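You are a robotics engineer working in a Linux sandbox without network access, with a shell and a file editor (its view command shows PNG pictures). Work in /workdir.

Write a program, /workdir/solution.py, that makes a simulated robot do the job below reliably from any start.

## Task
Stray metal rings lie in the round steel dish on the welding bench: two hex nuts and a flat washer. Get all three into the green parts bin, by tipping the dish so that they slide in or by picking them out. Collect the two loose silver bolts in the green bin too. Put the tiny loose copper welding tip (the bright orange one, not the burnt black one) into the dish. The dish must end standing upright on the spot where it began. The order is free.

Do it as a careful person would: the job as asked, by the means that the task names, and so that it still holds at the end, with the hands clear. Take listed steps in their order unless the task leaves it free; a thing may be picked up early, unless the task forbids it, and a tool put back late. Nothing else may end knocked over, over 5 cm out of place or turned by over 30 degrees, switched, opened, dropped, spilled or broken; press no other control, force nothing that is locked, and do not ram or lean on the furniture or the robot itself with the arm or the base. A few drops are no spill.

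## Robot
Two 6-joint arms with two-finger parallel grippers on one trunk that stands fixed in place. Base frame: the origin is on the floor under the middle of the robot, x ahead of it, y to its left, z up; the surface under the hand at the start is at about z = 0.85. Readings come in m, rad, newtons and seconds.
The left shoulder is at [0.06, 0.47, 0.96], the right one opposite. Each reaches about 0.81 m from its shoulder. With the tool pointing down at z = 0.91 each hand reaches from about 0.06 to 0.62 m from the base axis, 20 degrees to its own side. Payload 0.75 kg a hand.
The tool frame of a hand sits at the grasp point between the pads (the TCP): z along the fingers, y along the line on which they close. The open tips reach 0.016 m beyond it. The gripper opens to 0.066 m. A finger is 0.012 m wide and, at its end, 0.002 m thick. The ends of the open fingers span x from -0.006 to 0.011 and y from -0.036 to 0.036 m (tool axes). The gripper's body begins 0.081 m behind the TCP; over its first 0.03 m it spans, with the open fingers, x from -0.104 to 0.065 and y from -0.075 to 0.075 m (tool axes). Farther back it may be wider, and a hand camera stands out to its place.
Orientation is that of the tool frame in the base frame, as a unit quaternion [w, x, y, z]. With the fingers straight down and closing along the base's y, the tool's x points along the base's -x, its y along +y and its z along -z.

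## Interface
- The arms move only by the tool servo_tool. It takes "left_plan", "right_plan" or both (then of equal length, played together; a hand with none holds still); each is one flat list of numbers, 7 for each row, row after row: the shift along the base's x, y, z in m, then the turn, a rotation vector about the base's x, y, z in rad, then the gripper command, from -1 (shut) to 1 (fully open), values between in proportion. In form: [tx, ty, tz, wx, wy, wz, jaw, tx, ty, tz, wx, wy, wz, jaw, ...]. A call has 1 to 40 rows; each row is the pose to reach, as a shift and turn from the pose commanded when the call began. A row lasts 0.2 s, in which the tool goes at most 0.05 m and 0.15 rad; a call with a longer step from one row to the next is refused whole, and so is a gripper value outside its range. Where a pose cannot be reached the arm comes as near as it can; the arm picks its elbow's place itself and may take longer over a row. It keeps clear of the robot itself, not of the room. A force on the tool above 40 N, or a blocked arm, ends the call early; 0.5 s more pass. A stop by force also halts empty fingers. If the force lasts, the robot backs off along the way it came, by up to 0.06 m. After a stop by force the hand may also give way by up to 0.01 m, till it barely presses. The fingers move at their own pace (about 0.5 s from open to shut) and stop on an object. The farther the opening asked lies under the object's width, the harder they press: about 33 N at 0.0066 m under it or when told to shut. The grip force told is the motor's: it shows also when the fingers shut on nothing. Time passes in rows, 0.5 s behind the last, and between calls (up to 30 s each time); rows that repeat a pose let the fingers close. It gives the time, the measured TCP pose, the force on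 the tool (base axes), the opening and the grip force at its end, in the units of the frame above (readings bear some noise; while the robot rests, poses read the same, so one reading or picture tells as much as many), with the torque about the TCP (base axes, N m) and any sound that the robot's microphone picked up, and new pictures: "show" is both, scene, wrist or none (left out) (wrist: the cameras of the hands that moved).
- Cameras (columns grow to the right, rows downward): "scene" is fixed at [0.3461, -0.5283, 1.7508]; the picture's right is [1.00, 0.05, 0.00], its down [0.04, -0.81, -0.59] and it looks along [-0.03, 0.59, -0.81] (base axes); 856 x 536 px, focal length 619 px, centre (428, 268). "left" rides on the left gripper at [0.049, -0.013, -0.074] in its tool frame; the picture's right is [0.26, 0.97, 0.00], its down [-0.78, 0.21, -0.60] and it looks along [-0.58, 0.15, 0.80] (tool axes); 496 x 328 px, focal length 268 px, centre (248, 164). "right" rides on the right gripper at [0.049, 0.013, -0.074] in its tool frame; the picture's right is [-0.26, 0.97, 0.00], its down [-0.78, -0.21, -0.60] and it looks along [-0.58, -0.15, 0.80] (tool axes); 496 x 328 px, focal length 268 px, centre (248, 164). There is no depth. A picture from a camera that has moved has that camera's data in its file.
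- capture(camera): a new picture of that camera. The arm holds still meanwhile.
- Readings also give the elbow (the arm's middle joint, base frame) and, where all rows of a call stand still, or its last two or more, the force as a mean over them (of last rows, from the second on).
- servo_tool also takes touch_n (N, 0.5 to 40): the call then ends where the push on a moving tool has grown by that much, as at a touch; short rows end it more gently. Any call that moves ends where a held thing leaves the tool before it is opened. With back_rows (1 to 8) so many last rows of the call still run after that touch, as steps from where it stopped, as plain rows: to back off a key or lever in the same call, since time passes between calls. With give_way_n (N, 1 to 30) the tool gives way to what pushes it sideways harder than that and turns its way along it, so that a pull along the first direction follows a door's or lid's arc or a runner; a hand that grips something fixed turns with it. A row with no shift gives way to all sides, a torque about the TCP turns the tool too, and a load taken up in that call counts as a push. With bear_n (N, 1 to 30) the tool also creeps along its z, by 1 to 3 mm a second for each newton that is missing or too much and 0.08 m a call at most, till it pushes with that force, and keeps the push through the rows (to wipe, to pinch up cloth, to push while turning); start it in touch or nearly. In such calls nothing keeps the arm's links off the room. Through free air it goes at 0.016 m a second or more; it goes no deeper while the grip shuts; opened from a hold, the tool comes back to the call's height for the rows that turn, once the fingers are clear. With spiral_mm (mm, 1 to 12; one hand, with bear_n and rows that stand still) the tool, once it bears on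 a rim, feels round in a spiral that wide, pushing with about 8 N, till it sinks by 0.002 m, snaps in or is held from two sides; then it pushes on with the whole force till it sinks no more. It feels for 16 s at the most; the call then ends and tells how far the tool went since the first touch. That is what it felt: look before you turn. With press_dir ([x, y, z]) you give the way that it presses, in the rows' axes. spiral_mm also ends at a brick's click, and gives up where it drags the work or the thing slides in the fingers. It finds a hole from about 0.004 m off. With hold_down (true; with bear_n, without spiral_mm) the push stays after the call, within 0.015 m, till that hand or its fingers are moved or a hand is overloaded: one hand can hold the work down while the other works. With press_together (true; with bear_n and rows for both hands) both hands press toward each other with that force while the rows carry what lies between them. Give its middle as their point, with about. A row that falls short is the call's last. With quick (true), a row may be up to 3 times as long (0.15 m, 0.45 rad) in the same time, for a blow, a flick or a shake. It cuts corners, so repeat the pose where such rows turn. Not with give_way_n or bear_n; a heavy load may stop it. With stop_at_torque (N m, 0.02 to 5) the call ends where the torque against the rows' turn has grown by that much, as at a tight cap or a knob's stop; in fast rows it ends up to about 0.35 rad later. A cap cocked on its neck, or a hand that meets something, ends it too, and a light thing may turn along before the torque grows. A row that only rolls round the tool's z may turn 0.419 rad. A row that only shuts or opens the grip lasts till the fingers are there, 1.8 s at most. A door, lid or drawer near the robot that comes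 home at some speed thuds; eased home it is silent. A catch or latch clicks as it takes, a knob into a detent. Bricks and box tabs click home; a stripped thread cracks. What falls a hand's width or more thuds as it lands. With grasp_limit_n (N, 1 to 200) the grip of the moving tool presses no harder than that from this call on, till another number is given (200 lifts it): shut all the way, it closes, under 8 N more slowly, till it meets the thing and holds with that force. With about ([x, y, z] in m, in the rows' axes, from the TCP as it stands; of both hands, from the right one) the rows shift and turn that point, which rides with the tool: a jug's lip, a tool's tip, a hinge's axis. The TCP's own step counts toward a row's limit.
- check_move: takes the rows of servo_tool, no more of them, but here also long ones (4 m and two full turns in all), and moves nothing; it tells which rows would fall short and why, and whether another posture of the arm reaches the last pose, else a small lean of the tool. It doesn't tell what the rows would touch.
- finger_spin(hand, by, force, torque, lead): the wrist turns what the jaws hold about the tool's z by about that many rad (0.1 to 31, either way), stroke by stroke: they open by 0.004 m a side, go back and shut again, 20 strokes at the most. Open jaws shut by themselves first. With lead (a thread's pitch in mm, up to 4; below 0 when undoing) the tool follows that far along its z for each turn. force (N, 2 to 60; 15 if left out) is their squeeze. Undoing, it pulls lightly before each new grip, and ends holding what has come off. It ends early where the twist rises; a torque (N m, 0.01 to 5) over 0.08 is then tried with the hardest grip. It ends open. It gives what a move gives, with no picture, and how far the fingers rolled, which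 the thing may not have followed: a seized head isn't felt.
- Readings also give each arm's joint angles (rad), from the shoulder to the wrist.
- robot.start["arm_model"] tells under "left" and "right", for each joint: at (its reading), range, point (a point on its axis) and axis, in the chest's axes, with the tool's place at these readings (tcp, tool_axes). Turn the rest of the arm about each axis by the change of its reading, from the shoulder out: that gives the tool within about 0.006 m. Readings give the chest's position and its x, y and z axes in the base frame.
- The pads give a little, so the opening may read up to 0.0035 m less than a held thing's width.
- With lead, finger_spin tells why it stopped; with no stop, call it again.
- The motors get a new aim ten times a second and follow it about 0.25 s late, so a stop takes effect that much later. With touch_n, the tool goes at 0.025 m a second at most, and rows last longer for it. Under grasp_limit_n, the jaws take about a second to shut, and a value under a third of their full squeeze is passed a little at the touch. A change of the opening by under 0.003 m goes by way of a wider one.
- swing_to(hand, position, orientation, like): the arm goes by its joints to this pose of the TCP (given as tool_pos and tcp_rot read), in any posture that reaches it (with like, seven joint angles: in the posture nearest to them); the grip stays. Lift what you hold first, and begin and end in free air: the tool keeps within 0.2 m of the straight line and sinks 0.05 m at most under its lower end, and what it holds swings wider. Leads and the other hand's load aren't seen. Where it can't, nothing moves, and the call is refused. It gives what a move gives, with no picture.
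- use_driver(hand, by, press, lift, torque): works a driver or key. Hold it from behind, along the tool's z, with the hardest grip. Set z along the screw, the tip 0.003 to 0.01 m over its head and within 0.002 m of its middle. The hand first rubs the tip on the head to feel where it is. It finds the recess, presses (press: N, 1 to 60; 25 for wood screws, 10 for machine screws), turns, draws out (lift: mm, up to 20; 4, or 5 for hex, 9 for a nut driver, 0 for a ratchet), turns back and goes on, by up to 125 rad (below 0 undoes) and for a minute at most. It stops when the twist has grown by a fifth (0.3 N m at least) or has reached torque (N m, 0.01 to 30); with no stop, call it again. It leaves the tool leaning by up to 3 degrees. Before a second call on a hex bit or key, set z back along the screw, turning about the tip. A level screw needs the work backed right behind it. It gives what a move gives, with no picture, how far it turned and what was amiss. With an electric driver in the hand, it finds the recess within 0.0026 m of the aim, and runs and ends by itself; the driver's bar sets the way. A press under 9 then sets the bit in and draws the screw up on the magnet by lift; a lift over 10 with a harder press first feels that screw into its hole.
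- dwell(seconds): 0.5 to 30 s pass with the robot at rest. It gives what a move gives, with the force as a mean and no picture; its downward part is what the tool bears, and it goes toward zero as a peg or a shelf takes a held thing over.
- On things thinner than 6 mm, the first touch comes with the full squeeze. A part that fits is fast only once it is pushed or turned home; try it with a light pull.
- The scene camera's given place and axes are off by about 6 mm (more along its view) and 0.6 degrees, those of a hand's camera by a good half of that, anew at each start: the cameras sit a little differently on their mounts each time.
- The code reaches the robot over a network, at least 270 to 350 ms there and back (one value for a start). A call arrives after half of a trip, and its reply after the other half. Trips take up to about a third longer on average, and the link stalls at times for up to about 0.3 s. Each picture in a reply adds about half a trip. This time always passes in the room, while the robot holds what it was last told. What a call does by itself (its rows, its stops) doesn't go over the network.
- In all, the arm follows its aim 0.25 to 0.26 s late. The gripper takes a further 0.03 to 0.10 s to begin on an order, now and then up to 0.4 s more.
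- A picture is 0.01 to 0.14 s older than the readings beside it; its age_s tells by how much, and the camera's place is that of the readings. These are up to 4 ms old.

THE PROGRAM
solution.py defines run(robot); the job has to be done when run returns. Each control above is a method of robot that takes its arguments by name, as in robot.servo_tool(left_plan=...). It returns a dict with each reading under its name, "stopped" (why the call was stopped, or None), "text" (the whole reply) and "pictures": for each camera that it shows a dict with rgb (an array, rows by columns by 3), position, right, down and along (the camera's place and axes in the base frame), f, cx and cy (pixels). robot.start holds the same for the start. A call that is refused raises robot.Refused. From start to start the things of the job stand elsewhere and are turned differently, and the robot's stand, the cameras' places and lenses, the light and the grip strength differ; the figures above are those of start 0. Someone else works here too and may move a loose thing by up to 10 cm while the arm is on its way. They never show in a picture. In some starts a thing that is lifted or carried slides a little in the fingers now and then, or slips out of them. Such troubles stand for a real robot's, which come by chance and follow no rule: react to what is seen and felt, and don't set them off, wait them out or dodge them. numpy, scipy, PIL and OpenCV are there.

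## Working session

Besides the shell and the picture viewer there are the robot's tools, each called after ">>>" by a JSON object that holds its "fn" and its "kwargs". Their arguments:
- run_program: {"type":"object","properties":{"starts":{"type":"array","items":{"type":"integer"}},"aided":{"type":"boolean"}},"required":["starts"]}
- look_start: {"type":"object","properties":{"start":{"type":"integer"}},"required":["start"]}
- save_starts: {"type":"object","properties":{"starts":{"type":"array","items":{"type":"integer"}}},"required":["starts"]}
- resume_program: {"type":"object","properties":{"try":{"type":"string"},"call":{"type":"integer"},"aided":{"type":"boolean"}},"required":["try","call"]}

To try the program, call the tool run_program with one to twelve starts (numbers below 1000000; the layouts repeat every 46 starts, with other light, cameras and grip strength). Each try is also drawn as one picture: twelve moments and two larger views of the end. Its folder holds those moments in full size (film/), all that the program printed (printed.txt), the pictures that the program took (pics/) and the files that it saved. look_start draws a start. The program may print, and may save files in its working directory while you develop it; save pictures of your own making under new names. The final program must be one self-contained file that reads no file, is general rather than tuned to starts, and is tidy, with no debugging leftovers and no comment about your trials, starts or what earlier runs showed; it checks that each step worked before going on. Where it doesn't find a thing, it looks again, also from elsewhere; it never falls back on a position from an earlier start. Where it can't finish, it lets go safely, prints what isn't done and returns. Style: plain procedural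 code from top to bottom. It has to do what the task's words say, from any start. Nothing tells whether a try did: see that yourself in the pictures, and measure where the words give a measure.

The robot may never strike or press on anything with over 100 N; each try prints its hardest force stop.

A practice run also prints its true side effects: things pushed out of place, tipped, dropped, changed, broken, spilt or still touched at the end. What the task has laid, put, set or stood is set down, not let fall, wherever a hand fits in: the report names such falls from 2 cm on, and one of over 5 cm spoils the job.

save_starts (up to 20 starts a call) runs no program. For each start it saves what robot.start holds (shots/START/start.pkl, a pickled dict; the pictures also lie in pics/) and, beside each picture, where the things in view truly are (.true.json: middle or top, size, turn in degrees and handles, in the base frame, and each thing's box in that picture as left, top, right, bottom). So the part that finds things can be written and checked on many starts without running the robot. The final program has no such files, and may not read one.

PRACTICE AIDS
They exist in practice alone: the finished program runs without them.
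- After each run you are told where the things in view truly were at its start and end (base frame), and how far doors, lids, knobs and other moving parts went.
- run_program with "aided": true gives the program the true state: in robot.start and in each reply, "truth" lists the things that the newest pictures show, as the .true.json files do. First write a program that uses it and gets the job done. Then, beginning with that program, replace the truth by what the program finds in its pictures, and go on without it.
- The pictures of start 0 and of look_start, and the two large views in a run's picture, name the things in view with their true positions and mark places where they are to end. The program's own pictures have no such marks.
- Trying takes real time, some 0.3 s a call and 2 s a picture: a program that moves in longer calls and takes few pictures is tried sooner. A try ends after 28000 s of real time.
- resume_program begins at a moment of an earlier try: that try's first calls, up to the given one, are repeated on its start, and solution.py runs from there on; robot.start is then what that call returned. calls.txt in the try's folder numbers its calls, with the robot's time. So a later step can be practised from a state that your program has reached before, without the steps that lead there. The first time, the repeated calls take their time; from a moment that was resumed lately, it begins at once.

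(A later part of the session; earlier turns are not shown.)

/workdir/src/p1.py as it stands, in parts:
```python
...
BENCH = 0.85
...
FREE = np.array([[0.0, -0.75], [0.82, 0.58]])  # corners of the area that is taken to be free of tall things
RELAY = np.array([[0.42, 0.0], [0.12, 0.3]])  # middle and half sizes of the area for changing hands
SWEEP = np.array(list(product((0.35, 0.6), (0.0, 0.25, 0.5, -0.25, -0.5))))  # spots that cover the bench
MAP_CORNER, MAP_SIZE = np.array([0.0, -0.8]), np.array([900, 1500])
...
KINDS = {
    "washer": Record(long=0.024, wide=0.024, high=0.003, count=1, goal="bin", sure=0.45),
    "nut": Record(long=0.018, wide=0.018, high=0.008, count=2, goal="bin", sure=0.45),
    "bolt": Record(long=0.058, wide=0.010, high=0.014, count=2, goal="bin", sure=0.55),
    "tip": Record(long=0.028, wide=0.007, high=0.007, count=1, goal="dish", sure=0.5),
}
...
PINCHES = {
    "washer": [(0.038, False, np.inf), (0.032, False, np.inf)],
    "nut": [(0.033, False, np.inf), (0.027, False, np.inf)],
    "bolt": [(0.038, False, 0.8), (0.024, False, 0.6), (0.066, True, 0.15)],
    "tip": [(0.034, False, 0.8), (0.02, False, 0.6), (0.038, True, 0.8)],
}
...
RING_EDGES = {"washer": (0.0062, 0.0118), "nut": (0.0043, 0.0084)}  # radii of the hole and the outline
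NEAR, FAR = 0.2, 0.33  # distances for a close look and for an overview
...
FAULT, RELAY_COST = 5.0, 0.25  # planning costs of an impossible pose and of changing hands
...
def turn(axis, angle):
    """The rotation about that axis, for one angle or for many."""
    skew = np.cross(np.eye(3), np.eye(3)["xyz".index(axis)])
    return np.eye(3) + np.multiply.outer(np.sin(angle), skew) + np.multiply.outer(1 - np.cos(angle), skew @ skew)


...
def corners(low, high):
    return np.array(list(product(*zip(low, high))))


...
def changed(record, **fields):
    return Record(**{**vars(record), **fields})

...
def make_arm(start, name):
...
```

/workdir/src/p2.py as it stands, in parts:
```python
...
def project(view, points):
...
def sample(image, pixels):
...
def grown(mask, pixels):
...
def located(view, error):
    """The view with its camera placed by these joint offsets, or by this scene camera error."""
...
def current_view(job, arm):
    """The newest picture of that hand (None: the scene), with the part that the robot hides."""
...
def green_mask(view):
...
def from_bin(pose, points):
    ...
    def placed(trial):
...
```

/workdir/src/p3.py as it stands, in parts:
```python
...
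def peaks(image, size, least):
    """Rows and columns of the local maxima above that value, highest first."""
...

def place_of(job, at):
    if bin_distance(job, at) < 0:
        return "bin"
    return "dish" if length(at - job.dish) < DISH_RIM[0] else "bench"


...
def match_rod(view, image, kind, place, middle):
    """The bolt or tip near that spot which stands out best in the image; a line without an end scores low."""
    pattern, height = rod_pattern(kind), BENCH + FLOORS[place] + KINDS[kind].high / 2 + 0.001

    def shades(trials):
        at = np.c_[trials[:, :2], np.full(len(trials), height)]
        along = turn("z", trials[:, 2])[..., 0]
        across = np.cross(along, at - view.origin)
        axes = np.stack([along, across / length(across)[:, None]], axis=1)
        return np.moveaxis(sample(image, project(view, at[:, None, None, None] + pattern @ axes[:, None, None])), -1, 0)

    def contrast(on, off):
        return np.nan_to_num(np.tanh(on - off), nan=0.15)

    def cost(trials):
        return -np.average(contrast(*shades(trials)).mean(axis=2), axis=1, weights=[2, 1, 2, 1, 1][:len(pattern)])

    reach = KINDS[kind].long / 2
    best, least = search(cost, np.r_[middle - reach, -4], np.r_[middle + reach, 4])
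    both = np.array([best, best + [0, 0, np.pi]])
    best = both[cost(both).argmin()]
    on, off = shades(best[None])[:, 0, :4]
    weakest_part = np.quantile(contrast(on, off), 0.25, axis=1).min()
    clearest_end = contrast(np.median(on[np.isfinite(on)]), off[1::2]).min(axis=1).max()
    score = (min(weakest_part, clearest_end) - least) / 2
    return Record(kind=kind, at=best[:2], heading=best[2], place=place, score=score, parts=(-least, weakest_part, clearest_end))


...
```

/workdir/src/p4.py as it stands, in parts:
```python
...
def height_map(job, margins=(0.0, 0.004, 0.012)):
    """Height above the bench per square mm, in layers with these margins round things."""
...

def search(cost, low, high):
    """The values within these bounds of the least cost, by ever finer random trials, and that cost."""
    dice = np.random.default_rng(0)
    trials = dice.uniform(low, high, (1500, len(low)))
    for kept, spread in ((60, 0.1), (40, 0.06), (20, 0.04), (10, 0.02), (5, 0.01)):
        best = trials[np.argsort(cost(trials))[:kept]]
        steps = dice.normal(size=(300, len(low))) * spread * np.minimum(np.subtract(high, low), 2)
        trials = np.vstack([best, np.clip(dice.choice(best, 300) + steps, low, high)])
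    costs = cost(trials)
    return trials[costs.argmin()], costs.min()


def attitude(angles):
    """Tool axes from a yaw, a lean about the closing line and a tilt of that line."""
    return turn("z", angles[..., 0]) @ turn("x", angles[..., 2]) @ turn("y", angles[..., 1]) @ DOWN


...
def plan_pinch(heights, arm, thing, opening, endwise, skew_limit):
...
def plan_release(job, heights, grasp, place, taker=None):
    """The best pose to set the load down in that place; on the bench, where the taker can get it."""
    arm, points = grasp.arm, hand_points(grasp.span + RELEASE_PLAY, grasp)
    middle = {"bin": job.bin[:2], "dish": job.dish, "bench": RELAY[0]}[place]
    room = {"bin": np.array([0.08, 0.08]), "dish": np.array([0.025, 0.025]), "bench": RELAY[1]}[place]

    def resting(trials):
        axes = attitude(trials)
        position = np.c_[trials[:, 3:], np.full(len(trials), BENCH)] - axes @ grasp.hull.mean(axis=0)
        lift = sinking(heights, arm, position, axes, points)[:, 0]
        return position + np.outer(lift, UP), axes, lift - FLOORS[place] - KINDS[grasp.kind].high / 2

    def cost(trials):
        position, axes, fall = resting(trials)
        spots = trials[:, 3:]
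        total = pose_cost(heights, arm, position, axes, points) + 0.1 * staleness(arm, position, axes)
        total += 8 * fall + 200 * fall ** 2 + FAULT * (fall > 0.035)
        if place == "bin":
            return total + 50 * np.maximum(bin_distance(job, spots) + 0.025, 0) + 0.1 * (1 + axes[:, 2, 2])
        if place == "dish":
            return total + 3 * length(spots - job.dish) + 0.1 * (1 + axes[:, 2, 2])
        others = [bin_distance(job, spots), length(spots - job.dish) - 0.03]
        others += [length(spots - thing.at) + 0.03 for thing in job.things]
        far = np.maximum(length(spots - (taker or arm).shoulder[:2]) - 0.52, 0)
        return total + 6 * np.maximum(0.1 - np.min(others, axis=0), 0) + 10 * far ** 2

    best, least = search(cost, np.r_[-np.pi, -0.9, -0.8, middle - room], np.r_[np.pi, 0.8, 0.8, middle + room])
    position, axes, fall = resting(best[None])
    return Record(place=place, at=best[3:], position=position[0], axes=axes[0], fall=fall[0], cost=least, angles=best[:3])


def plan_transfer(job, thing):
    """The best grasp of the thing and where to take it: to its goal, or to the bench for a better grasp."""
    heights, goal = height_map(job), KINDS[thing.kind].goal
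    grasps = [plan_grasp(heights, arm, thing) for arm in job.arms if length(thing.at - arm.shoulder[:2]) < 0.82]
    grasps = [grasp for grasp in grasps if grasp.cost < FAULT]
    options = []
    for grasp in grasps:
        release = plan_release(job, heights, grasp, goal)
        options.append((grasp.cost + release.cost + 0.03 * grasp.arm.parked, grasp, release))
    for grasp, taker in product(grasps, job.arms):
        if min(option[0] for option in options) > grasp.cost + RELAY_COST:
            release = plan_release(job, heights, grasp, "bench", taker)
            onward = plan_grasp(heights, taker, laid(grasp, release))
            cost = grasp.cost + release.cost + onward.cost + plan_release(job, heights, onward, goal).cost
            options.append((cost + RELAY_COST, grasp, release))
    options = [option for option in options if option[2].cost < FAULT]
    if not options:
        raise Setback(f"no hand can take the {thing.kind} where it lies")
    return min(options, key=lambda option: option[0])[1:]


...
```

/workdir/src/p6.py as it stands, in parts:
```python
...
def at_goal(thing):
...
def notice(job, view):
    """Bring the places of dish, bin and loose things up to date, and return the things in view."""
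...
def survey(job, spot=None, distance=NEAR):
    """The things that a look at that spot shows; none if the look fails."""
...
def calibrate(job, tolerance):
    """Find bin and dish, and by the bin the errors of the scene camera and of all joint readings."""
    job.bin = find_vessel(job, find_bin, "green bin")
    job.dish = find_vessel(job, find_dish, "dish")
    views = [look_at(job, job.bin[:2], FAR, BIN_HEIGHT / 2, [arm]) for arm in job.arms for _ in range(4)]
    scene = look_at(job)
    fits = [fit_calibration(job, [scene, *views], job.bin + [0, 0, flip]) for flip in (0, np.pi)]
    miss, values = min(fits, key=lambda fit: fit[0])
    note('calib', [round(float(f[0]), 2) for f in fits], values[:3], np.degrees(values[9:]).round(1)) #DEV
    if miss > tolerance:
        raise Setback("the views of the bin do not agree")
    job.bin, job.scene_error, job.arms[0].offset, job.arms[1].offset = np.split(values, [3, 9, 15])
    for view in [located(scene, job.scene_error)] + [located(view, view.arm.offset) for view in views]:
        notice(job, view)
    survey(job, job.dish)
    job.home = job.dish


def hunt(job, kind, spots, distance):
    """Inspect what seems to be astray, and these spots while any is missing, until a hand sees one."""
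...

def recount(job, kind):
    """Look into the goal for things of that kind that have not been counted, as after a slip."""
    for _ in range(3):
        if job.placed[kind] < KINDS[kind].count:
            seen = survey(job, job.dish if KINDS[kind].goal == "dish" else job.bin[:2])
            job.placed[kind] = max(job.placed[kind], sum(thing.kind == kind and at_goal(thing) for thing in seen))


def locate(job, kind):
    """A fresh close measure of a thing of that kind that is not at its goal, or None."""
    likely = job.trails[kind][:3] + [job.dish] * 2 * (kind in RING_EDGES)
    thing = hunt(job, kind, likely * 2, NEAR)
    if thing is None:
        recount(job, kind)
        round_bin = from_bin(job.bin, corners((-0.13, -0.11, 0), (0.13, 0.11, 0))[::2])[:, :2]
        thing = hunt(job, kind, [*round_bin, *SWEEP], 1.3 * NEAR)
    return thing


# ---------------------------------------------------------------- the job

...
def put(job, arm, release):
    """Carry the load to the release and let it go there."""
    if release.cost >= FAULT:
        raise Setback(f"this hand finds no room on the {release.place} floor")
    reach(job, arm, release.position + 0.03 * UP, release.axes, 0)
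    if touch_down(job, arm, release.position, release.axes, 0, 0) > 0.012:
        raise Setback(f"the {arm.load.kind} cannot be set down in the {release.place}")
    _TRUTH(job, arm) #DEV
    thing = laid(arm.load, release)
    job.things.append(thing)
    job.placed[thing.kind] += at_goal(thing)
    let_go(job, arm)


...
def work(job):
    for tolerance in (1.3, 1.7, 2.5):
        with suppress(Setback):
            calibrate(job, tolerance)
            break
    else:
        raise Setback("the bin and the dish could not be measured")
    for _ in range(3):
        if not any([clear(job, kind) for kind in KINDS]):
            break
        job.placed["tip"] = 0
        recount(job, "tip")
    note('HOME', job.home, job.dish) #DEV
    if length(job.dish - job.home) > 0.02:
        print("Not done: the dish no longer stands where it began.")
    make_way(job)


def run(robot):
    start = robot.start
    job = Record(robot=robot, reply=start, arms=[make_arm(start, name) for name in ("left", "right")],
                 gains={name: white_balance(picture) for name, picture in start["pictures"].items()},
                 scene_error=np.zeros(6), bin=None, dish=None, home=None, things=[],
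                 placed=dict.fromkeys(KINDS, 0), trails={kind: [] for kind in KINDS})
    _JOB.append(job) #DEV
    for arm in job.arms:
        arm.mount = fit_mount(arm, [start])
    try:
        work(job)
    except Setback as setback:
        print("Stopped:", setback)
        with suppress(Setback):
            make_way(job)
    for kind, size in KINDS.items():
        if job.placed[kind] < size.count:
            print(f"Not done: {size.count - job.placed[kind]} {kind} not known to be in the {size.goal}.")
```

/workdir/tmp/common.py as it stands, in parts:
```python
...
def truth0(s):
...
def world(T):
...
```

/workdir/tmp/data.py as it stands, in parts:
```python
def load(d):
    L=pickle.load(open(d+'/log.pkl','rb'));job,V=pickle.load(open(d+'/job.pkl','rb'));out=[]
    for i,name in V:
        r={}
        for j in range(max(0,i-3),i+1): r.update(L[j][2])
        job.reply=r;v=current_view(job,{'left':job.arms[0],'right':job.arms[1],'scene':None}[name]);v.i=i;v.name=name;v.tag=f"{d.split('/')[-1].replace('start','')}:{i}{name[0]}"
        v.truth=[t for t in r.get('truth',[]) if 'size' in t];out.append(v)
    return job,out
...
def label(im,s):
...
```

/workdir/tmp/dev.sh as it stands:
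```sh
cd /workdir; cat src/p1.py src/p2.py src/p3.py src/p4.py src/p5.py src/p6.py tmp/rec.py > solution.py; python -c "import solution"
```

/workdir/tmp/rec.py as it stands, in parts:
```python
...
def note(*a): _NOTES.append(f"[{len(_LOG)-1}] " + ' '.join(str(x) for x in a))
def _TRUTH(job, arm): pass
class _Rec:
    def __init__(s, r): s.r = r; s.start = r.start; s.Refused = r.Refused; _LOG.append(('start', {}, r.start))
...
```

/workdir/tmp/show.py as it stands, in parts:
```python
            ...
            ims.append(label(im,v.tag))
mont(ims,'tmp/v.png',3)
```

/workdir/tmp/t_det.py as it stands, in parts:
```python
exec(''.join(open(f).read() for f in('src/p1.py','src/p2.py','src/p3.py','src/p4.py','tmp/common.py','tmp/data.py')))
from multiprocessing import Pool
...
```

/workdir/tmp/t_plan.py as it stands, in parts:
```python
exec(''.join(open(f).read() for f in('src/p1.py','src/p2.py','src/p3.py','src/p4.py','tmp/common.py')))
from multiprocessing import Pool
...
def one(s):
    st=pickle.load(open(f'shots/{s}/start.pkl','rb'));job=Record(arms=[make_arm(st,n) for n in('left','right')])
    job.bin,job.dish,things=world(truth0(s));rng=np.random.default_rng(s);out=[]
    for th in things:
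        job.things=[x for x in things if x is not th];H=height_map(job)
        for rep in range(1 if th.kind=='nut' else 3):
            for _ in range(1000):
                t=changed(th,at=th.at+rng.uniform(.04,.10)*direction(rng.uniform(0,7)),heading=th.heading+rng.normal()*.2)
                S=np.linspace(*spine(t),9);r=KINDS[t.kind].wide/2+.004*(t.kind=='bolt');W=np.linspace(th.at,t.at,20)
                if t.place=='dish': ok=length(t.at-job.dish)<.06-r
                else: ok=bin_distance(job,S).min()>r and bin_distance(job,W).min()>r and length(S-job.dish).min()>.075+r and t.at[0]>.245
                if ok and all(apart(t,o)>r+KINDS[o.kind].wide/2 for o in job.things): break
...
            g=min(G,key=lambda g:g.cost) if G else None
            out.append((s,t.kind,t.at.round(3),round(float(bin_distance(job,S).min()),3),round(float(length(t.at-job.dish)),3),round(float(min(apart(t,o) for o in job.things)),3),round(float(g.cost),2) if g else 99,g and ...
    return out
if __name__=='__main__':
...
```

View /workdir/runs/013_start19/film.png

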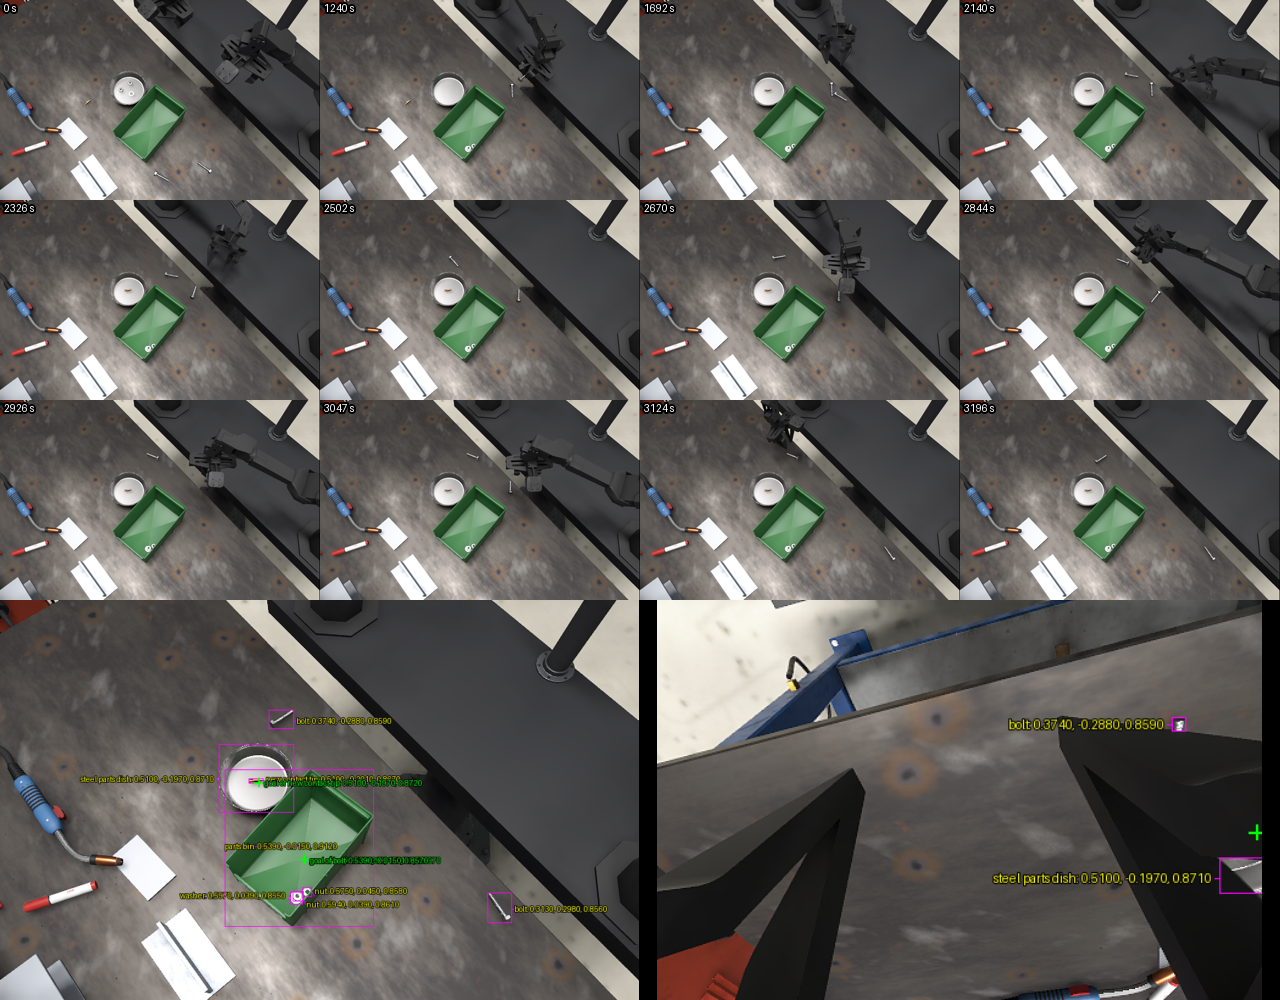

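```bash
cd /workdir; cat tmp/t_plan.py; cat > tmp/t_rel.py <<'E'
exec(''.join(open(f).read() for f in('src/p1.py','src/p2.py','src/p3.py','src/p4.py','tmp/common.py')))
from multiprocessing import Pool
def one(s):
    st=pickle.load(open(f'shots/{s}/start.pkl','rb'));b,d,th=world(truth0(s))
    job=Record(arms=[make_arm(st,n) for n in('left','right')],bin=b,dish=d,things=[]);H=height_map(job);o=f'{s} bin {b[:2].round(2)} {np.degrees(b[2]):.0f}'
    for k in('nut','bolt'):
        for a in job.arms:
            g=plan_pinch(height_map(changed(job,bin=b+[2,0,0],dish=d+[2,0])),a,Record(kind=k,at=np.array([.4,a.side*.4]),heading=0.,place='bench'),*PINCHES[k][0])
            r=plan_release(job,H,g,'bin');o+=f' | {k} {a.name[0]} {r.fall*1e3:.0f} c{r.cost:.2f} {np.degrees(r.angles).round()}'
    return o
if __name__=='__main__':
    with Pool(2) as p: print('\n'.join(p.map(one,range(36),1)))
E
export OMP_NUM_THREADS=1 OPENBLAS_NUM_THREADS=1; python tmp/t_rel.py | sed 's/  */ /g'
```

```text
exec(''.join(open(f).read() for f in('src/p1.py','src/p2.py','src/p3.py','src/p4.py','tmp/common.py')))
from multiprocessing import Pool
cv2.setNumThreads(1)
def one(s):
    st=pickle.load(open(f'shots/{s}/start.pkl','rb'));job=Record(arms=[make_arm(st,n) for n in('left','right')])
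    job.bin,job.dish,things=world(truth0(s));rng=np.random.default_rng(s);out=[]
    for th in things:
        job.things=[x for x in things if x is not th];H=height_map(job)
        for rep in range(1 if th.kind=='nut' else 3):
            for _ in range(1000):
                t=changed(th,at=th.at+rng.uniform(.04,.10)*direction(rng.uniform(0,7)),heading=th.heading+rng.normal()*.2)
                S=np.linspace(*spine(t),9);r=KINDS[t.kind].wide/2+.004*(t.kind=='bolt');W=np.linspace(th.at,t.at,20)
                if t.place=='dish': ok=length(t.at-job.dish)<.06-r
                else: ok=bin_distance(job,S).min()>r and bin_distance(job,W).min()>r and length(S-job.dish).min()>.075+r and t.at[0]>.245
                if ok and all(apart(t,o)>r+KINDS[o.kind].wide/2 for o in job.things): break
            G=[plan_grasp(H,a,t) for a in job.arms if length(t.at-a.shoulder[:2])<.82]
            g=min(G,key=lambda g:g.cost) if G else None
            out.append((s,t.kind,t.at.round(3),round(float(bin_distance(job,S).min()),3),round(float(length(t.at-job.dish)),3),round(float(min(apart(t,o) for o in job.things)),3),round(float(g.cost),2) if g else 99,g and g.values.round(2),g and float(g.opening)))
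    return out
if __name__=='__main__':
    with Pool(2) as p: R=sum(p.map(one,[1,3,4,7,14,15,17,20,21,22,24,31],1),[])
    for k in KINDS:
        c=np.array([r[6] for r in R if r[1]==k]);print(k,len(c),'>0.3',(c>.3).sum(),'>0.6',(c>.6).sum(),'fault',(c>=5).sum())
    for r in R:
        if r[6]>.7: print(*r)
0 bin [0.47 0.05] 67 | nut l 2 c0.02 [-25. -15. -0.] | nut r 30 c0.66 [146. -17. -38.] | bolt l 0 c0.04 [-20. -1. 0.] | bolt r 21 c5.79 [150. -16. -32.]
1 bin [0.53 0.12] 16 | nut l 1 c0.07 [108. -1. -2.] | nut r 91 c7.53 [ 28. -41. 8.] | bolt l 6 c0.12 [97. -1. -9.] | bolt r 91 c7.52 [ 68. -42. -3.]
2 bin [0.42 0.03] -58 | nut l 1 c0.01 [31. -1. -1.] | nut r 2 c0.07 [ 36. -16. -1.] | bolt l 5 c0.05 [ 34. -7. -12.] | bolt r 7 c0.11 [ 31. -11. 15.]
3 bin [0.38 0. ] 14 | nut l 3 c0.03 [-77. -10. 6.] | nut r 0 c0.02 [-73. -1. 0.] | bolt l 8 c0.14 [100. 5. -1.] | bolt r 0 c0.02 [-75. -1. 0.]
4 bin [0.42 0.18] -159 | nut l 2 c0.02 [-67. -3. -6.] | nut r 55 c6.18 [-91. 34. 24.] | bolt l 2 c0.02 [-66. -5. 1.] | bolt r 14 c2.77 [ 55. -49. 35.]
5 bin [ 0.42 -0.03] -1 | nut l 3 c0.08 [-83. -20. 4.] | nut r 0 c0.02 [-89. -1. -0.] | bolt l 21 c0.29 [ 89. 6. -17.] | bolt r 1 c0.02 [-90. -1. 1.]
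6 bin [0.39 0.01] -253 | nut l 1 c0.02 [-165. -3. -0.] | nut r 1 c0.03 [-164. -2. -2.] | bolt l 1 c0.05 [25. -1. -2.] | bolt r 5 c0.10 [ 7. -9. 16.]
7 bin [0.41 0.17] -86 | nut l 0 c0.02 [-174. -1. -0.] | nut r 42 c5.79 [-83. 26. 13.] | bolt l 3 c0.04 [-176. -5. -4.] | bolt r 39 c5.67 [-155. 21. -25.]
8 bin [0.36 0.09] 12 | nut l 1 c0.03 [99. -2. 2.] | nut r 8 c0.14 [ 88. -25. -21.] | bolt l 1 c0.01 [-82. -1. -0.] | bolt r 14 c0.21 [ 87. -24. -30.]
9 bin [0.53 0.14] 17 | nut l 2 c0.02 [-73. -10. 2.] | nut r 98 c7.82 [ 31. -47. 7.] | bolt l 2 c0.08 [104. -3. -7.] | bolt r 98 c7.86 [ 65. -48. 2.]
10 bin [ 0.31 -0.02] -63 | nut l 0 c0.01 [28. -1. 0.] | nut r 2 c0.02 [ 26. -11. -4.] | bolt l 0 c0.01 [25. -1. 0.] | bolt r 4 c0.04 [29. -5. 11.]
11 bin [ 0.38 -0.16] -209 | nut l 35 c0.72 [140. 30. 5.] | nut r 2 c0.02 [ 63. -10. 5.] | bolt l 38 c5.66 [ 85. 17. -18.] | bolt r 1 c0.01 [62. -2. -2.]
12 bin [0.41 0.09] -177 | nut l 0 c0.01 [-87. -3. -0.] | nut r 18 c0.27 [ 89. -25. -16.] | bolt l 0 c0.00 [-86. -1. 0.] | bolt r 29 c0.45 [-84. 15. 10.]
13 bin [0.34 0.01] -27 | nut l 0 c0.04 [-121. -1. 0.] | nut r 3 c0.07 [ 55. -19. 4.] | bolt l 2 c0.02 [-116. -3. -4.] | bolt r 2 c0.01 [63. -3. 2.]
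14 bin [0.39 0.16] -207 | nut l 1 c0.01 [-116. -5. 1.] | nut r 0 c2.28 [ 64. -33. 1.] | bolt l 0 c0.01 [-117. -1. -0.] | bolt r 6 c2.69 [-56. 23. 35.]
15 bin [0.4 0.1] -19 | nut l 0 c0.01 [69. -1. 0.] | nut r 0 c2.34 [ 70. -28. -2.] | bolt l 0 c0.01 [-109. -1. -0.] | bolt r 46 c5.96 [-110. 34. 6.]
16 bin [0.39 0.14] -180 | nut l 0 c0.00 [-90. -2. 0.] | nut r 47 c5.88 [-167. 34. -13.] | bolt l 0 c0.01 [-90. -1. 0.] | bolt r 51 c6.00 [-91. 30. 11.]
17 bin [0.32 0.03] -193 | nut l 0 c0.00 [-102. -1. 0.] | nut r 1 c0.04 [81. -3. 0.] | bolt l 0 c0.02 [74. -1. -0.] | bolt r 1 c0.05 [80. -2. -1.]
18 bin [ 0.36 -0.01] -15 | nut l 0 c0.00 [-103. -1. -0.] | nut r 0 c0.00 [76. -1. 0.] | bolt l 1 c0.01 [-103. -1. -0.] | bolt r 4 c0.07 [74. -7. 14.]
19 bin [ 0.54 -0.02] 11 | nut l 54 c6.23 [101. 29. -2.] | nut r 21 c0.38 [ 95. -27. -36.] | bolt l 59 c6.23 [112. 27. 0.] | bolt r 53 c6.06 [-115. 21. 1.]
20 bin [0.42 0.22] -92 | nut l 3 c0.03 [-1. -6. 9.] | nut r 60 c6.32 [-86. 35. 23.] | bolt l 1 c0.01 [-5. -2. 3.] | bolt r 48 c6.03 [ 85. -47. -18.]
21 bin [0.35 0.18] -195 | nut l 1 c0.01 [-105. -3. -1.] | nut r 1 c2.33 [ 74. -26. -11.] | bolt l 3 c0.03 [-108. -4. 7.] | bolt r 81 c7.08 [ 74. -43. -0.]
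22 bin [ 0.52 -0.08] -1 | nut l 83 c7.16 [-78. -24. 26.] | nut r 6 c0.07 [ 89. -13. -18.] | bolt l 74 c6.92 [ 75. 30. -23.] | bolt r 7 c0.11 [ 81. -11. -15.]
23 bin [ 0.37 -0.06] -170 | nut l 5 c0.05 [-79. -19. 10.] | nut r 1 c0.02 [-83. -1. -1.] | bolt l 8 c0.13 [-69. -16. 13.] | bolt r 1 c0.03 [-80. -1. 3.]
24 bin [0.39 0.07] -15 | nut l 1 c0.02 [74. -2. 2.] | nut r 1 c2.33 [ 76. -38. 1.] | bolt l 1 c0.01 [-107. -1. 0.] | bolt r 28 c0.45 [-107. 19. 5.]
25 bin [0.51 0.06] -206 | nut l 4 c0.04 [-117. -12. 8.] | nut r -0 c2.33 [ 67. -26. -0.] | bolt l 4 c0.05 [-115. -7. 8.] | bolt r 52 c6.18 [-115. 35. 9.]
26 bin [0.52 0.08] -232 | nut l 0 c0.05 [30. -1. -1.] | nut r 2 c2.34 [ 40. -42. 7.] | bolt l 1 c0.05 [-145. -2. -3.] | bolt r 17 c2.90 [ 86. -48. -13.]
27 bin [ 0.43 -0.02] -25 | nut l 7 c0.12 [ 65. -1. -10.] | nut r 2 c0.02 [ 64. -15. 0.] | bolt l 6 c0.10 [ 65. -2. -10.] | bolt r 5 c0.09 [ 75. -8. -16.]
28 bin [ 0.42 -0.11] -245 | nut l 17 c0.28 [ 22. -19. -22.] | nut r 2 c0.02 [ 23. -11. -2.] | bolt l 9 c0.15 [-161. -1. 14.] | bolt r 3 c0.03 [25. -4. -9.]
29 bin [0.47 0.03] 16 | nut l 6 c0.06 [-72. -20. 14.] | nut r 18 c0.34 [102. -25. -35.] | bolt l 5 c0.09 [-74. -8. 15.] | bolt r 21 c0.48 [110. -16. -31.]
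30 bin [0.4 0.23] 42 | nut l 1 c0.03 [-44. -1. 3.] | nut r 22 c2.76 [113. -44. -35.] | bolt l 1 c0.04 [-44. -0. -1.] | bolt r 99 c7.81 [ 67. -48. 3.]
31 bin [ 0.49 -0.05] -180 | nut l 32 c0.52 [-110. -6. 35.] | nut r 3 c0.08 [ 89. -21. 0.] | bolt l 28 c0.53 [-114. -2. 34.] | bolt r 3 c0.06 [86. -5. 1.]
32 bin [0.38 0.09] -59 | nut l 0 c0.01 [29. -1. -0.] | nut r 10 c0.15 [ 40. -26. 26.] | bolt l 1 c0.01 [32. -1. -2.] | bolt r 17 c0.26 [-150. 10. -6.]
33 bin [0.38 0.06] 11 | nut l 1 c0.03 [100. -1. -1.] | nut r 5 c0.09 [ 91. -18. -12.] | bolt l 1 c0.01 [-78. -1. 1.] | bolt r 11 c0.16 [103. -16. -23.]
34 bin [0.41 0.01] -169 | nut l 2 c0.02 [-77. -13. -1.] | nut r 4 c0.06 [-79. -13. 11.] | bolt l 3 c0.06 [-84. -5. -0.] | bolt r 1 c0.05 [101. -1. 3.]
35 bin [0.38 0.17] 4 | nut l 0 c0.00 [-85. -1. -0.] | nut r 79 c6.99 [ 87. -36. -6.] | bolt l 0 c0.01 [-87. -1. 0.] | bolt r 78 c6.95 [ 83. -33. -13.]
```

```bash
cd /workdir; cat > tmp/t_edge.py <<'E'
exec(''.join(open(f).read() for f in('src/p1.py','src/p2.py','src/p3.py','src/p4.py','tmp/common.py','tmp/data.py')))
def prof(views):
    x, y = np.meshgrid(np.arange(0.1, 0.45, 0.002), np.arange(-0.5, 0.5, 0.01))
    shares=[]
    for view in views:
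        pixels = project(view, np.dstack([x, y, np.full(x.shape, BENCH)]))
        shade = np.log(sample(view.rgb.mean(axis=2), pixels) + 10)
        shown = sample(grown(view.hidden | green_mask(view),5), pixels) == 0
        steps = ndimage.morphological_gradient(shade, (1, 5)) > 0.3
        shares.append(((steps & shown).sum(axis=0),shown.sum(axis=0)))
    return x[0],np.array(shares)
rows=[]
for d in sorted(glob.glob('runs/01[0-3]*')):
    L=pickle.load(open(d+'/log.pkl','rb'));job,V=pickle.load(open(d+'/job.pkl','rb'));out=[]
    for i,name in V:
        r={}
        for j in range(max(0,i-3),i+1): r.update(L[j][2])
        if name=='scene' and len(out)<8: continue
        job.reply=r;out.append(current_view(job,{'left':job.arms[0],'right':job.arms[1],'scene':None}[name]))
        if len(out)==9: break
    x,S=prof(out);p=S[:,0].sum(0)/(S[:,1].sum(0)+10)
    print(d,[(round(x[c],3),round(p[c],2),int(S[:,1].sum(0)[c])) for c in peaks(p,9,.15)][:5].__repr__().replace('np.float64',''))
    im=np.zeros((40,len(x)*5,3),np.uint8);cv2.polylines(im,[np.c_[np.arange(len(x))*5,39-p*38].astype(np.int32)],False,(255,255,255));im[39]=80;rows.append(label(im,d[5:]))
cv2.imwrite('tmp/v.png',np.vstack(rows))
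E
python tmp/t_edge.py
```

```text
runs/010_start0 [((0.228), (0.81), 246), ((0.198), (0.71), 214)]
runs/010_start14 [((0.23), (0.7), 240), ((0.19), (0.54), 270), ((0.21), (0.53), 264)]
runs/010_start7 [((0.226), (0.96), 287), ((0.19), (0.66), 275), ((0.324), (0.26), 209), ((0.44), (0.17), 146)]
runs/011_start1 [((0.278), (0.77), 269), ((0.206), (0.55), 201), ((0.26), (0.33), 235), ((0.338), (0.15), 257)]
runs/011_start14 [((0.232), (0.79), 267), ((0.196), (0.53), 285), ((0.208), (0.5), 285)]
runs/011_start3 [((0.226), (0.9), 333), ((0.228), (0.9), 333), ((0.192), (0.85), 318), ((0.408), (0.25), 209)]
runs/011_start4 [((0.232), (0.83), 336), ((0.192), (0.69), 324), ((0.208), (0.42), 328), ((0.406), (0.17), 219)]
runs/012_start10 [((0.222), (0.89), 264), ((0.182), (0.65), 350)]
runs/012_start11 [((0.226), (0.88), 261), ((0.188), (0.55), 248), ((0.206), (0.41), 256), ((0.312), (0.19), 187), ((0.44), (0.17), 196)]
runs/012_start12 [((0.218), (0.65), 283), ((0.194), (0.48), 288), ((0.28), (0.18), 250)]
runs/012_start2 [((0.228), (0.96), 274), ((0.196), (0.83), 241)]
runs/012_start5 [((0.224), (0.8), 283), ((0.226), (0.8), 283), ((0.188), (0.6), 240)]
runs/012_start6 [((0.286), (0.69), 333), ((0.212), (0.66), 300), ((0.196), (0.51), 303), ((0.262), (0.27), 332), ((0.244), (0.22), 324)]
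runs/012_start8 [((0.224), (0.93), 263), ((0.188), (0.79), 289)]
runs/012_start9 [((0.28), (0.81), 273), ((0.212), (0.5), 190), ((0.196), (0.39), 163), ((0.228), (0.23), 216), ((0.248), (0.15), 225)]
runs/013_start13 [((0.222), (0.74), 310), ((0.188), (0.58), 335), ((0.384), (0.17), 143), ((0.26), (0.16), 283), ((0.248), (0.15), 298)]
runs/013_start15 [((0.282), (0.73), 241), ((0.204), (0.72), 233), ((0.188), (0.5), 240), ((0.244), (0.47), 254), ((0.398), (0.2), 190)]
runs/013_start16 [((0.226), (0.79), 365), ((0.19), (0.59), 351)]
runs/013_start17 [((0.222), (0.94), 214), ((0.186), (0.76), 250), ((0.33), (0.19), 195), ((0.308), (0.18), 190), ((0.434), (0.15), 255)]
runs/013_start18 [((0.222), (0.9), 340), ((0.188), (0.66), 358), ((0.302), (0.2), 219), ((0.438), (0.18), 197)]
runs/013_start19 [((0.27), (0.9), 242), ((0.182), (0.62), 150), ((0.212), (0.54), 161), ((0.246), (0.24), 213), ((0.438), (0.17), 232)]
runs/013_start20 [((0.278), (0.83), 365), ((0.188), (0.63), 302), ((0.2), (0.53), 304), ((0.232), (0.31), 327), ((0.364), (0.29), 172)]
runs/013_start21 [((0.232), (0.77), 237), ((0.192), (0.54), 277), ((0.206), (0.44), 261)]
runs/013_start22 [((0.226), (0.95), 218), ((0.196), (0.9), 182), ((0.404), (0.16), 312)]
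runs/013_start23 [((0.226), (0.75), 291), ((0.19), (0.66), 306), ((0.31), (0.18), 223), ((0.388), (0.15), 223)]
runs/013_start24 [((0.232), (0.86), 300), ((0.19), (0.82), 254)]
runs/013_start25 [((0.276), (0.64), 240), ((0.196), (0.6), 153), ((0.222), (0.41), 196)]
```

```bash
cd /workdir; python - <<'E'
def sub(f,a,b):
    s=open(f).read();assert s.count(a)==1,(f,a,s.count(a));open(f,'w').write(s.replace(a,b))
s=open('src/p4.py').read()
old=s[s.index('def search'):s.index('def attitude')]
new='''def search(cost, low, high, effort=1):
    """The values within these bounds of the least cost, by ever finer random trials, and that cost."""
    dice = np.random.default_rng(0)
    trials = dice.uniform(low, high, (1500 * effort, len(low)))
    costs = cost(trials)
    for kept, spread in zip(np.geomspace(60 * effort, 5, 5 * effort), np.geomspace(0.1, 0.01, 5 * effort)):
        best = np.argsort(costs)[:round(kept)]
        steps = dice.normal(size=(300, len(low))) * spread * np.minimum(np.subtract(high, low), 2)
        fresh = np.clip(dice.choice(trials[best], 300) + steps, low, high)
        trials, costs = np.vstack([trials[best], fresh]), np.r_[costs[best], cost(fresh)]
    return trials[costs.argmin()], costs.min()


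'''
open('src/p4.py','w').write(s.replace(old,new))
sub('src/p4.py','FAULT * (fall > 0.035)','FAULT * (fall > (0.11 if place == "bin" else 0.03))')
sub('src/p4.py','''    best, least = search(cost, np.r_[-np.pi, -0.9, -0.8, middle - room], np.r_[np.pi, 0.8, 0.8, middle + room])
''','''    best, least = search(cost, np.r_[-np.pi, -0.9, -0.9, middle - room], np.r_[np.pi, 0.8, 0.9, middle + room], EFF)
''')
E
cat > tmp/t_rel.py <<'E'
exec(''.join(open(f).read() for f in('src/p1.py','src/p2.py','src/p3.py','src/p4.py','tmp/common.py')))
from multiprocessing import Pool
def one(s):
    global EFF
    st=pickle.load(open(f'shots/{s}/start.pkl','rb'));b,d,th=world(truth0(s))
    job=Record(arms=[make_arm(st,n) for n in('left','right')],bin=b,dish=d,things=[]);H=height_map(job);o=f'{s} bin {b[:2].round(2)} {np.degrees(b[2]):.0f}'
    for EFF in(1,3,10):
      o+='\n';t0=time.time()
      for k in('nut','bolt'):
        for a in job.arms:
            g=plan_pinch(height_map(changed(job,bin=b+[2,0,0],dish=d+[2,0])),a,Record(kind=k,at=np.array([.4,a.side*.4]),heading=0.,place='bench'),*PINCHES[k][0])
            r=plan_release(job,H,g,'bin');o+=f' | {k} {a.name[0]} {r.fall*1e3:.0f} c{r.cost:.2f} {np.degrees(r.angles).round()} {((r.at-b[:2])@turn("z",b[2])[:2,:2]*1e3).round()}'
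      o+=f' {time.time()-t0:.1f}s'
    return o
if __name__=='__main__':
    with Pool(2) as p: print('\n'.join(p.map(one,[19,0,29,31,24,12],1)))
E
export OMP_NUM_THREADS=1 OPENBLAS_NUM_THREADS=1; python tmp/t_rel.py | sed 's/  */ /g'
```

```text
19 bin [ 0.54 -0.02] 11
 | nut l 59 c1.30 [-75. -22. 3.] [-50. 18.] | nut r 19 c0.36 [ 91. -28. -35.] [51. 47.] | bolt l 60 c1.32 [-81. -20. 10.] [-50. 18.] | bolt r 51 c0.98 [-158. 19. -1.] [-33. -7.] 4.6s
 | nut l 48 c1.05 [102. 29. -7.] [-47. 9.] | nut r 19 c0.30 [ 91. -28. -33.] [44. 47.] | bolt l 56 c1.15 [102. 24. -0.] [-54. 9.] | bolt r 27 c0.58 [-81. 5. 28.] [ 25. -19.] 11.1s
 | nut l 58 c1.19 [104. 25. -0.] [-50. 7.] | nut r 27 c0.58 [-81. 5. 28.] [ 25. -19.] | bolt l 41 c0.89 [101. 27. -10.] [-47. 12.] | bolt r 27 c0.58 [-81. 5. 28.] [ 25. -21.] 30.5s
0 bin [0.47 0.05] 67
 | nut l 2 c0.05 [-19. -10. -0.] [ 48. -32.] | nut r 43 c0.79 [155. -4. -40.] [41. 8.] | bolt l 6 c0.10 [-12. -10. -14.] [ 25. -30.] | bolt r 37 c0.79 [134. -9. -39.] [43. -6.] 4.6s
 | nut l 1 c0.01 [-21. -9. -0.] [ 21. -26.] | nut r 38 c0.67 [150. -10. -39.] [42. 23.] | bolt l 0 c0.04 [-26. -1. 0.] [68. -4.] | bolt r 43 c0.78 [-113. 13. -1.] [-47. 25.] 10.8s
 | nut l 1 c0.01 [-20. -7. -1.] [ 29. -22.] | nut r 20 c0.31 [ -6. -28. 33.] [ 40. -36.] | bolt l 3 c0.03 [-24. -5. -9.] [ 10. -19.] | bolt r 30 c0.51 [140. -21. -39.] [40. 22.] 30.3s
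29 bin [0.47 0.03] 16
 | nut l 9 c0.16 [100. -0. -13.] [23. 6.] | nut r 10 c0.22 [101. -26. -28.] [34. 51.] | bolt l 8 c0.14 [ 96. -0. -11.] [26. 7.] | bolt r 35 c0.62 [-57. -22. 42.] [ 48. -23.] 4.8s
 | nut l 3 c0.03 [-73. -17. 0.] [ -3. -41.] | nut r 9 c0.15 [ 97. -26. -24.] [32. 46.] | bolt l 3 c0.08 [103. 1. -2.] [-11. 10.] | bolt r 30 c0.49 [-70. -1. 30.] [ 31. -12.] 9.4s
 | nut l 2 c0.03 [-73. -17. 0.] [ -5. -39.] | nut r 9 c0.15 [ 97. -25. -25.] [33. 41.] | bolt l 4 c0.08 [-75. -6. 12.] [ 6. -14.] | bolt r 28 c0.45 [-77. 5. 25.] [ 24. -17.] 33.6s
31 bin [ 0.49 -0.05] -180
 | nut l 35 c0.65 [ -6. -31. -7.] [73. 0.] | nut r 2 c0.06 [ 85. -11. 0.] [ 57. -25.] | bolt l 35 c0.60 [ -7. -33. -8.] [70. -1.] | bolt r 4 c0.09 [-92. -1. 6.] [36. 5.] 4.7s
 | nut l 21 c0.35 [-94. -21. 23.] [47. 42.] | nut r 0 c0.04 [85. -1. -0.] [57. -6.] | bolt l 24 c0.43 [ 94. 12. -14.] [65. -1.] | bolt r 0 c0.06 [-84. -1. -0.] [53. 7.] 9.4s
 | nut l 16 c0.35 [-86. -27. 15.] [49. 43.] | nut r 0 c0.04 [85. -1. -0.] [58. -8.] | bolt l 26 c0.41 [ 99. 12. -17.] [61. -3.] | bolt r 0 c0.04 [86. -0. -0.] [64. -8.] 32.5s
24 bin [0.39 0.07] -15
 | nut l 0 c0.00 [-106. -1. 0.] [ 2. -18.] | nut r 36 c0.59 [-108. 24. 5.] [22. 17.] | bolt l 2 c0.02 [-105. -3. -6.] [ 6. -18.] | bolt r 32 c0.51 [-105. 23. 1.] [ 2. 18.] 5.0s
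 | nut l 0 c0.00 [-103. -1. -0.] [ 17. -13.] | nut r 14 c0.34 [-105. 16. 1.] [-13. 2.] | bolt l 0 c0.01 [-103. -1. 0.] [ 14. -14.] | bolt r 15 c0.35 [-106. 15. 4.] [-6. -0.] 11.5s
 | nut l 0 c0.00 [-102. -1. -0.] [ 16. -14.] | nut r 14 c0.34 [-106. 15. 3.] [-10. 1.] | bolt l 0 c0.01 [-104. -1. -0.] [ -1. -16.] | bolt r 14 c0.34 [-106. 14. 4.] [-8. -3.] 33.2s
12 bin [0.41 0.09] -177
 | nut l 0 c0.00 [-86. -1. -0.] [12. 15.] | nut r 11 c0.17 [ 86. -25. -13.] [ 41. -44.] | bolt l 0 c0.01 [-87. -1. 0.] [ 4. 13.] | bolt r 26 c0.40 [-95. 16. 2.] [ 69. -14.] 5.0s
 | nut l 0 c0.00 [-87. -1. 0.] [15. 14.] | nut r 20 c0.30 [-91. 14. 4.] [62. -3.] | bolt l 0 c0.00 [-85. -1. -0.] [ 4. 12.] | bolt r 18 c0.29 [-93. 10. 7.] [67. 0.] 10.8s
 | nut l 0 c0.00 [-84. -1. -0.] [17. 14.] | nut r 7 c0.11 [ 89. -24. -9.] [ 50. -43.] | bolt l 0 c0.00 [-87. -1. 0.] [12. 12.] | bolt r 10 c0.17 [ 93. -18. -17.] [ 50. -33.] 33.0s
```

```bash
cd /workdir; python - <<'E'
def sub(f,a,b):
    s=open(f).read();assert s.count(a)==1,(f,a,s.count(a));open(f,'w').write(s.replace(a,b))
sub('src/p1.py','RELAY = np.array([[0.42, 0.0], [0.12, 0.3]])  # middle and half sizes of the area for changing hands\n','')
sub('src/p4.py','''    middle = {"bin": job.bin[:2], "dish": job.dish, "bench": RELAY[0]}[place]
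    room = {"bin": np.array([0.08, 0.08]), "dish": np.array([0.025, 0.025]), "bench": RELAY[1]}[place]
''','''    low, high = {"bin": (job.bin[:2] - 0.08, job.bin[:2] + 0.08), "dish": (job.dish - 0.025, job.dish + 0.025),
                 "bench": ((job.edge + 0.04 + KINDS[grasp.kind].long / 2, -0.3), (0.55, 0.3))}[place]
    most_fall, effort = (0.11, 3) if place == "bin" else (0.03, 1)
''')
sub('src/p4.py','FAULT * (fall > (0.11 if place == "bin" else 0.03))','FAULT * (fall > most_fall)')
sub('src/p4.py','np.r_[-np.pi, -0.9, -0.9, middle - room], np.r_[np.pi, 0.8, 0.9, middle + room], EFF)','np.r_[-np.pi, -0.9, -0.9, low], np.r_[np.pi, 0.8, 0.9, high], effort)')
sub('src/p4.py','''    options = []
    for grasp in grasps:''','''    options, detour = [], RELAY_COST * 2 ** job.relays
    for grasp in grasps:''')
sub('src/p4.py','> grasp.cost + RELAY_COST:','> grasp.cost + detour:')
sub('src/p4.py','(cost + RELAY_COST, grasp','(cost + detour, grasp')
sub('src/p4.py','options = [option for option in options if option[2].cost < FAULT]','options = [option for option in options if option[0] < FAULT]')
sub('src/p4.py','f"no hand can take the {thing.kind} where it lies"','f"no hand can take the {thing.kind} from where it lies to the {goal}"')
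sub('src/p3.py','np.median(on[np.isfinite(on)])','np.median(np.nan_to_num(on))')
sub('src/p3.py',', parts=(-least, weakest_part, clearest_end)','')
sub('src/p3.py','''def place_of(''','''def find_bench_edge(views):
    """The x of the bench's near edge: the farthest long line that runs across in front of the robot."""
    x, y = np.meshgrid(np.arange(0.1, 0.4, 0.002), np.arange(-0.5, 0.5, 0.01))
    steps, shown = [], []
    for view in views:
        pixels = project(view, np.dstack([x, y, np.full(x.shape, BENCH)]))
        steps += list(ndimage.morphological_gradient(np.log(sample(view.rgb.mean(axis=2), pixels) + 10), (1, 5)) > 0.3)
        shown += list(sample(grown(view.hidden | green_mask(view), 5), pixels) == 0)
    shares = np.sum(steps, axis=0, where=shown) / (np.sum(shown, axis=0) + 10)
    return x[0, shares >= 0.6 * shares.max()].max()


def place_of(''')
sub('src/p6.py','''    for view in [located(scene, job.scene_error)] + [located(view, view.arm.offset) for view in views]:
        notice(job, view)
''','''    views = [located(scene, job.scene_error)] + [located(view, view.arm.offset) for view in views]
    job.edge = find_bench_edge(views)
    note('EDGE', job.edge) #DEV
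    for view in views:
        notice(job, view)
''')
sub('src/p6.py','"""Find bin and dish, and by the bin','"""Find bin, dish and bench, and by the bin')
sub('src/p6.py','home=None, things=[],','home=None, edge=None, things=[], relays=0,')
sub('src/p6.py','''    job.placed[thing.kind] += at_goal(thing)
''','''    job.placed[thing.kind] += at_goal(thing)
    job.relays = 0 if at_goal(thing) else job.relays + 1
''')
s=open('src/p6.py').read()
old=s[s.index('def recount'):s.index('# ---------------------------------------------------------------- the job')]
new='''def recount(job, kind):
    """Look into the goal for things of that kind that have got lost on the way there."""
    for _ in range(3):
        if job.placed[kind] < KINDS[kind].count and job.trails[kind]:
            seen = survey(job, job.dish if KINDS[kind].goal == "dish" else job.bin[:2])
            count = sum(thing.kind == kind and at_goal(thing) and thing.score > KINDS[kind].sure for thing in seen)
            job.placed[kind] = max(job.placed[kind], count)


def locate(job, kind):
    """A fresh close measure of a thing of that kind that is not at its goal, or None."""
    likely = job.trails[kind][:3] + [job.dish] * 2 * (kind in RING_EDGES)
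    round_bin = from_bin(job.bin, corners((-0.13, -0.11, 0), (0.13, 0.11, 0))[::2])[:, :2]
    thing = hunt(job, kind, likely * 2, NEAR) or hunt(job, kind, round_bin, 1.3 * NEAR)
    if thing is None:
        recount(job, kind)
    return thing or hunt(job, kind, SWEEP, 1.3 * NEAR)


'''
open('src/p6.py','w').write(s.replace(old,new))
sub('src/p6.py','''        job.placed["tip"] = 0
        recount(job, "tip")
''','''        job.placed["tip"], job.trails["tip"] = 0, job.trails["tip"] + [job.dish]
        recount(job, "tip")
''')
sub('src/p6.py','f"this hand finds no room on the {release.place} floor"','f"this hand finds no room to set the {arm.load.kind} down"')
sub('tmp/rec.py','def _TRUTH(job, arm): pass','def _TRUTH(job, arm):\n    if not arm.load: job.reply = {**job.reply, **job.robot.capture(camera=arm.name)}; current_view(job, arm)')
E
sh tmp/dev.sh; python tmp/show.py 013_15:53-120 013_21:56-82 013_24:87-114 | cut -c1-170;  python tmp/track.py 013_15 washer | head -20;  python tmp/track.py 013_21 washer | head; python tmp/track.py 013_24 washer | head -20
```

```text
013_start15 [53] SEEN right dish [ 0.427  -0.1085] nut dish [ 0.448 -0.129] 0.74; washer dish [ 0.424 -0.089] 0.71; tip bench [ 0.578 -0.033] 0.68; nut dish [ 0.4   -0.12
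013_start15 [63] SEEN left dish [ 0.424  -0.1025] washer dish [ 0.424 -0.083] 0.98; nut dish [ 0.402 -0.122] 0.65; nut dish [ 0.448 -0.121] 0.50
013_start15 [65] SEEN left dish None washer dish [ 0.424 -0.084] 0.87; nut dish [ 0.401 -0.122] 0.67
013_start15 [81] SEEN right dish [ 0.4255 -0.113 ] nut dish [ 0.401 -0.134] 0.52
013_start15 [90] SEEN right dish [ 0.421  -0.1085] washer dish [ 0.46  -0.111] 0.97; nut dish [ 0.398 -0.131] 0.66
013_start15 [100] SEEN left dish [ 0.427  -0.1085] washer dish [ 0.465 -0.106] 0.90; nut dish [ 0.455 -0.131] 0.75
013_start15 [102] SEEN left dish None washer dish [ 0.466 -0.106] 0.91; nut dish [ 0.456 -0.13 ] 0.63
013_start21 [56] SEEN left dish [ 0.3835 -0.077 ] washer dish [ 0.382 -0.057] 0.75; nut dish [ 0.36  -0.097] 0.73; nut dish [ 0.407 -0.096] 0.60
013_start21 [63] SEEN left dish [ 0.3835 -0.074 ] nut dish [ 0.407 -0.093] 0.65; washer dish [ 0.383 -0.054] 0.46
013_start21 [65] SEEN left dish None washer dish [ 0.383 -0.054] 0.66; nut dish [ 0.406 -0.092] 0.58
013_start21 [82] SEEN right dish [ 0.379 -0.086] washer dish [ 0.376 -0.07 ] 0.77; tip bench [0.487 0.035] 0.73; nut dish [ 0.4   -0.105] 0.71
013_start24 [87] SEEN left dish [ 0.412  -0.1955] washer bench [ 0.307 -0.079] 0.96; nut dish [ 0.435 -0.216] 0.68; nut dish [ 0.389 -0.216] 0.52; tip bench [ 0.615 -0.09
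013_start24 [94] SEEN left dish None washer bench [ 0.303 -0.082] 0.94
013_start24 [96] SEEN left dish None washer bench [ 0.303 -0.082] 0.90
013_start24 [114] SEEN left dish None washer bench [ 0.312 -0.084] 1.03Traceback (most recent call last):
  File "/workdir/tmp/track.py", line 2, in <module>
    L=pickle.load(open(sys.argv[1]+'/log.pkl','rb'));seen=set()
                  ~~~~^^^^^^^^^^^^^^^^^^^^^^^^^^^^^
FileNotFoundError: [Errno 2] No such file or directory: '013_15/log.pkl'
Traceback (most recent call last):
  File "/workdir/tmp/track.py", line 2, in <module>
    L=pickle.load(open(sys.argv[1]+'/log.pkl','rb'));seen=set()
                  ~~~~^^^^^^^^^^^^^^^^^^^^^^^^^^^^^
FileNotFoundError: [Errno 2] No such file or directory: '013_21/log.pkl'
Traceback (most recent call last):
  File "/workdir/tmp/track.py", line 2, in <module>
    L=pickle.load(open(sys.argv[1]+'/log.pkl','rb'));seen=set()
                  ~~~~^^^^^^^^^^^^^^^^^^^^^^^^^^^^^
FileNotFoundError: [Errno 2] No such file or directory: '013_24/log.pkl'
```

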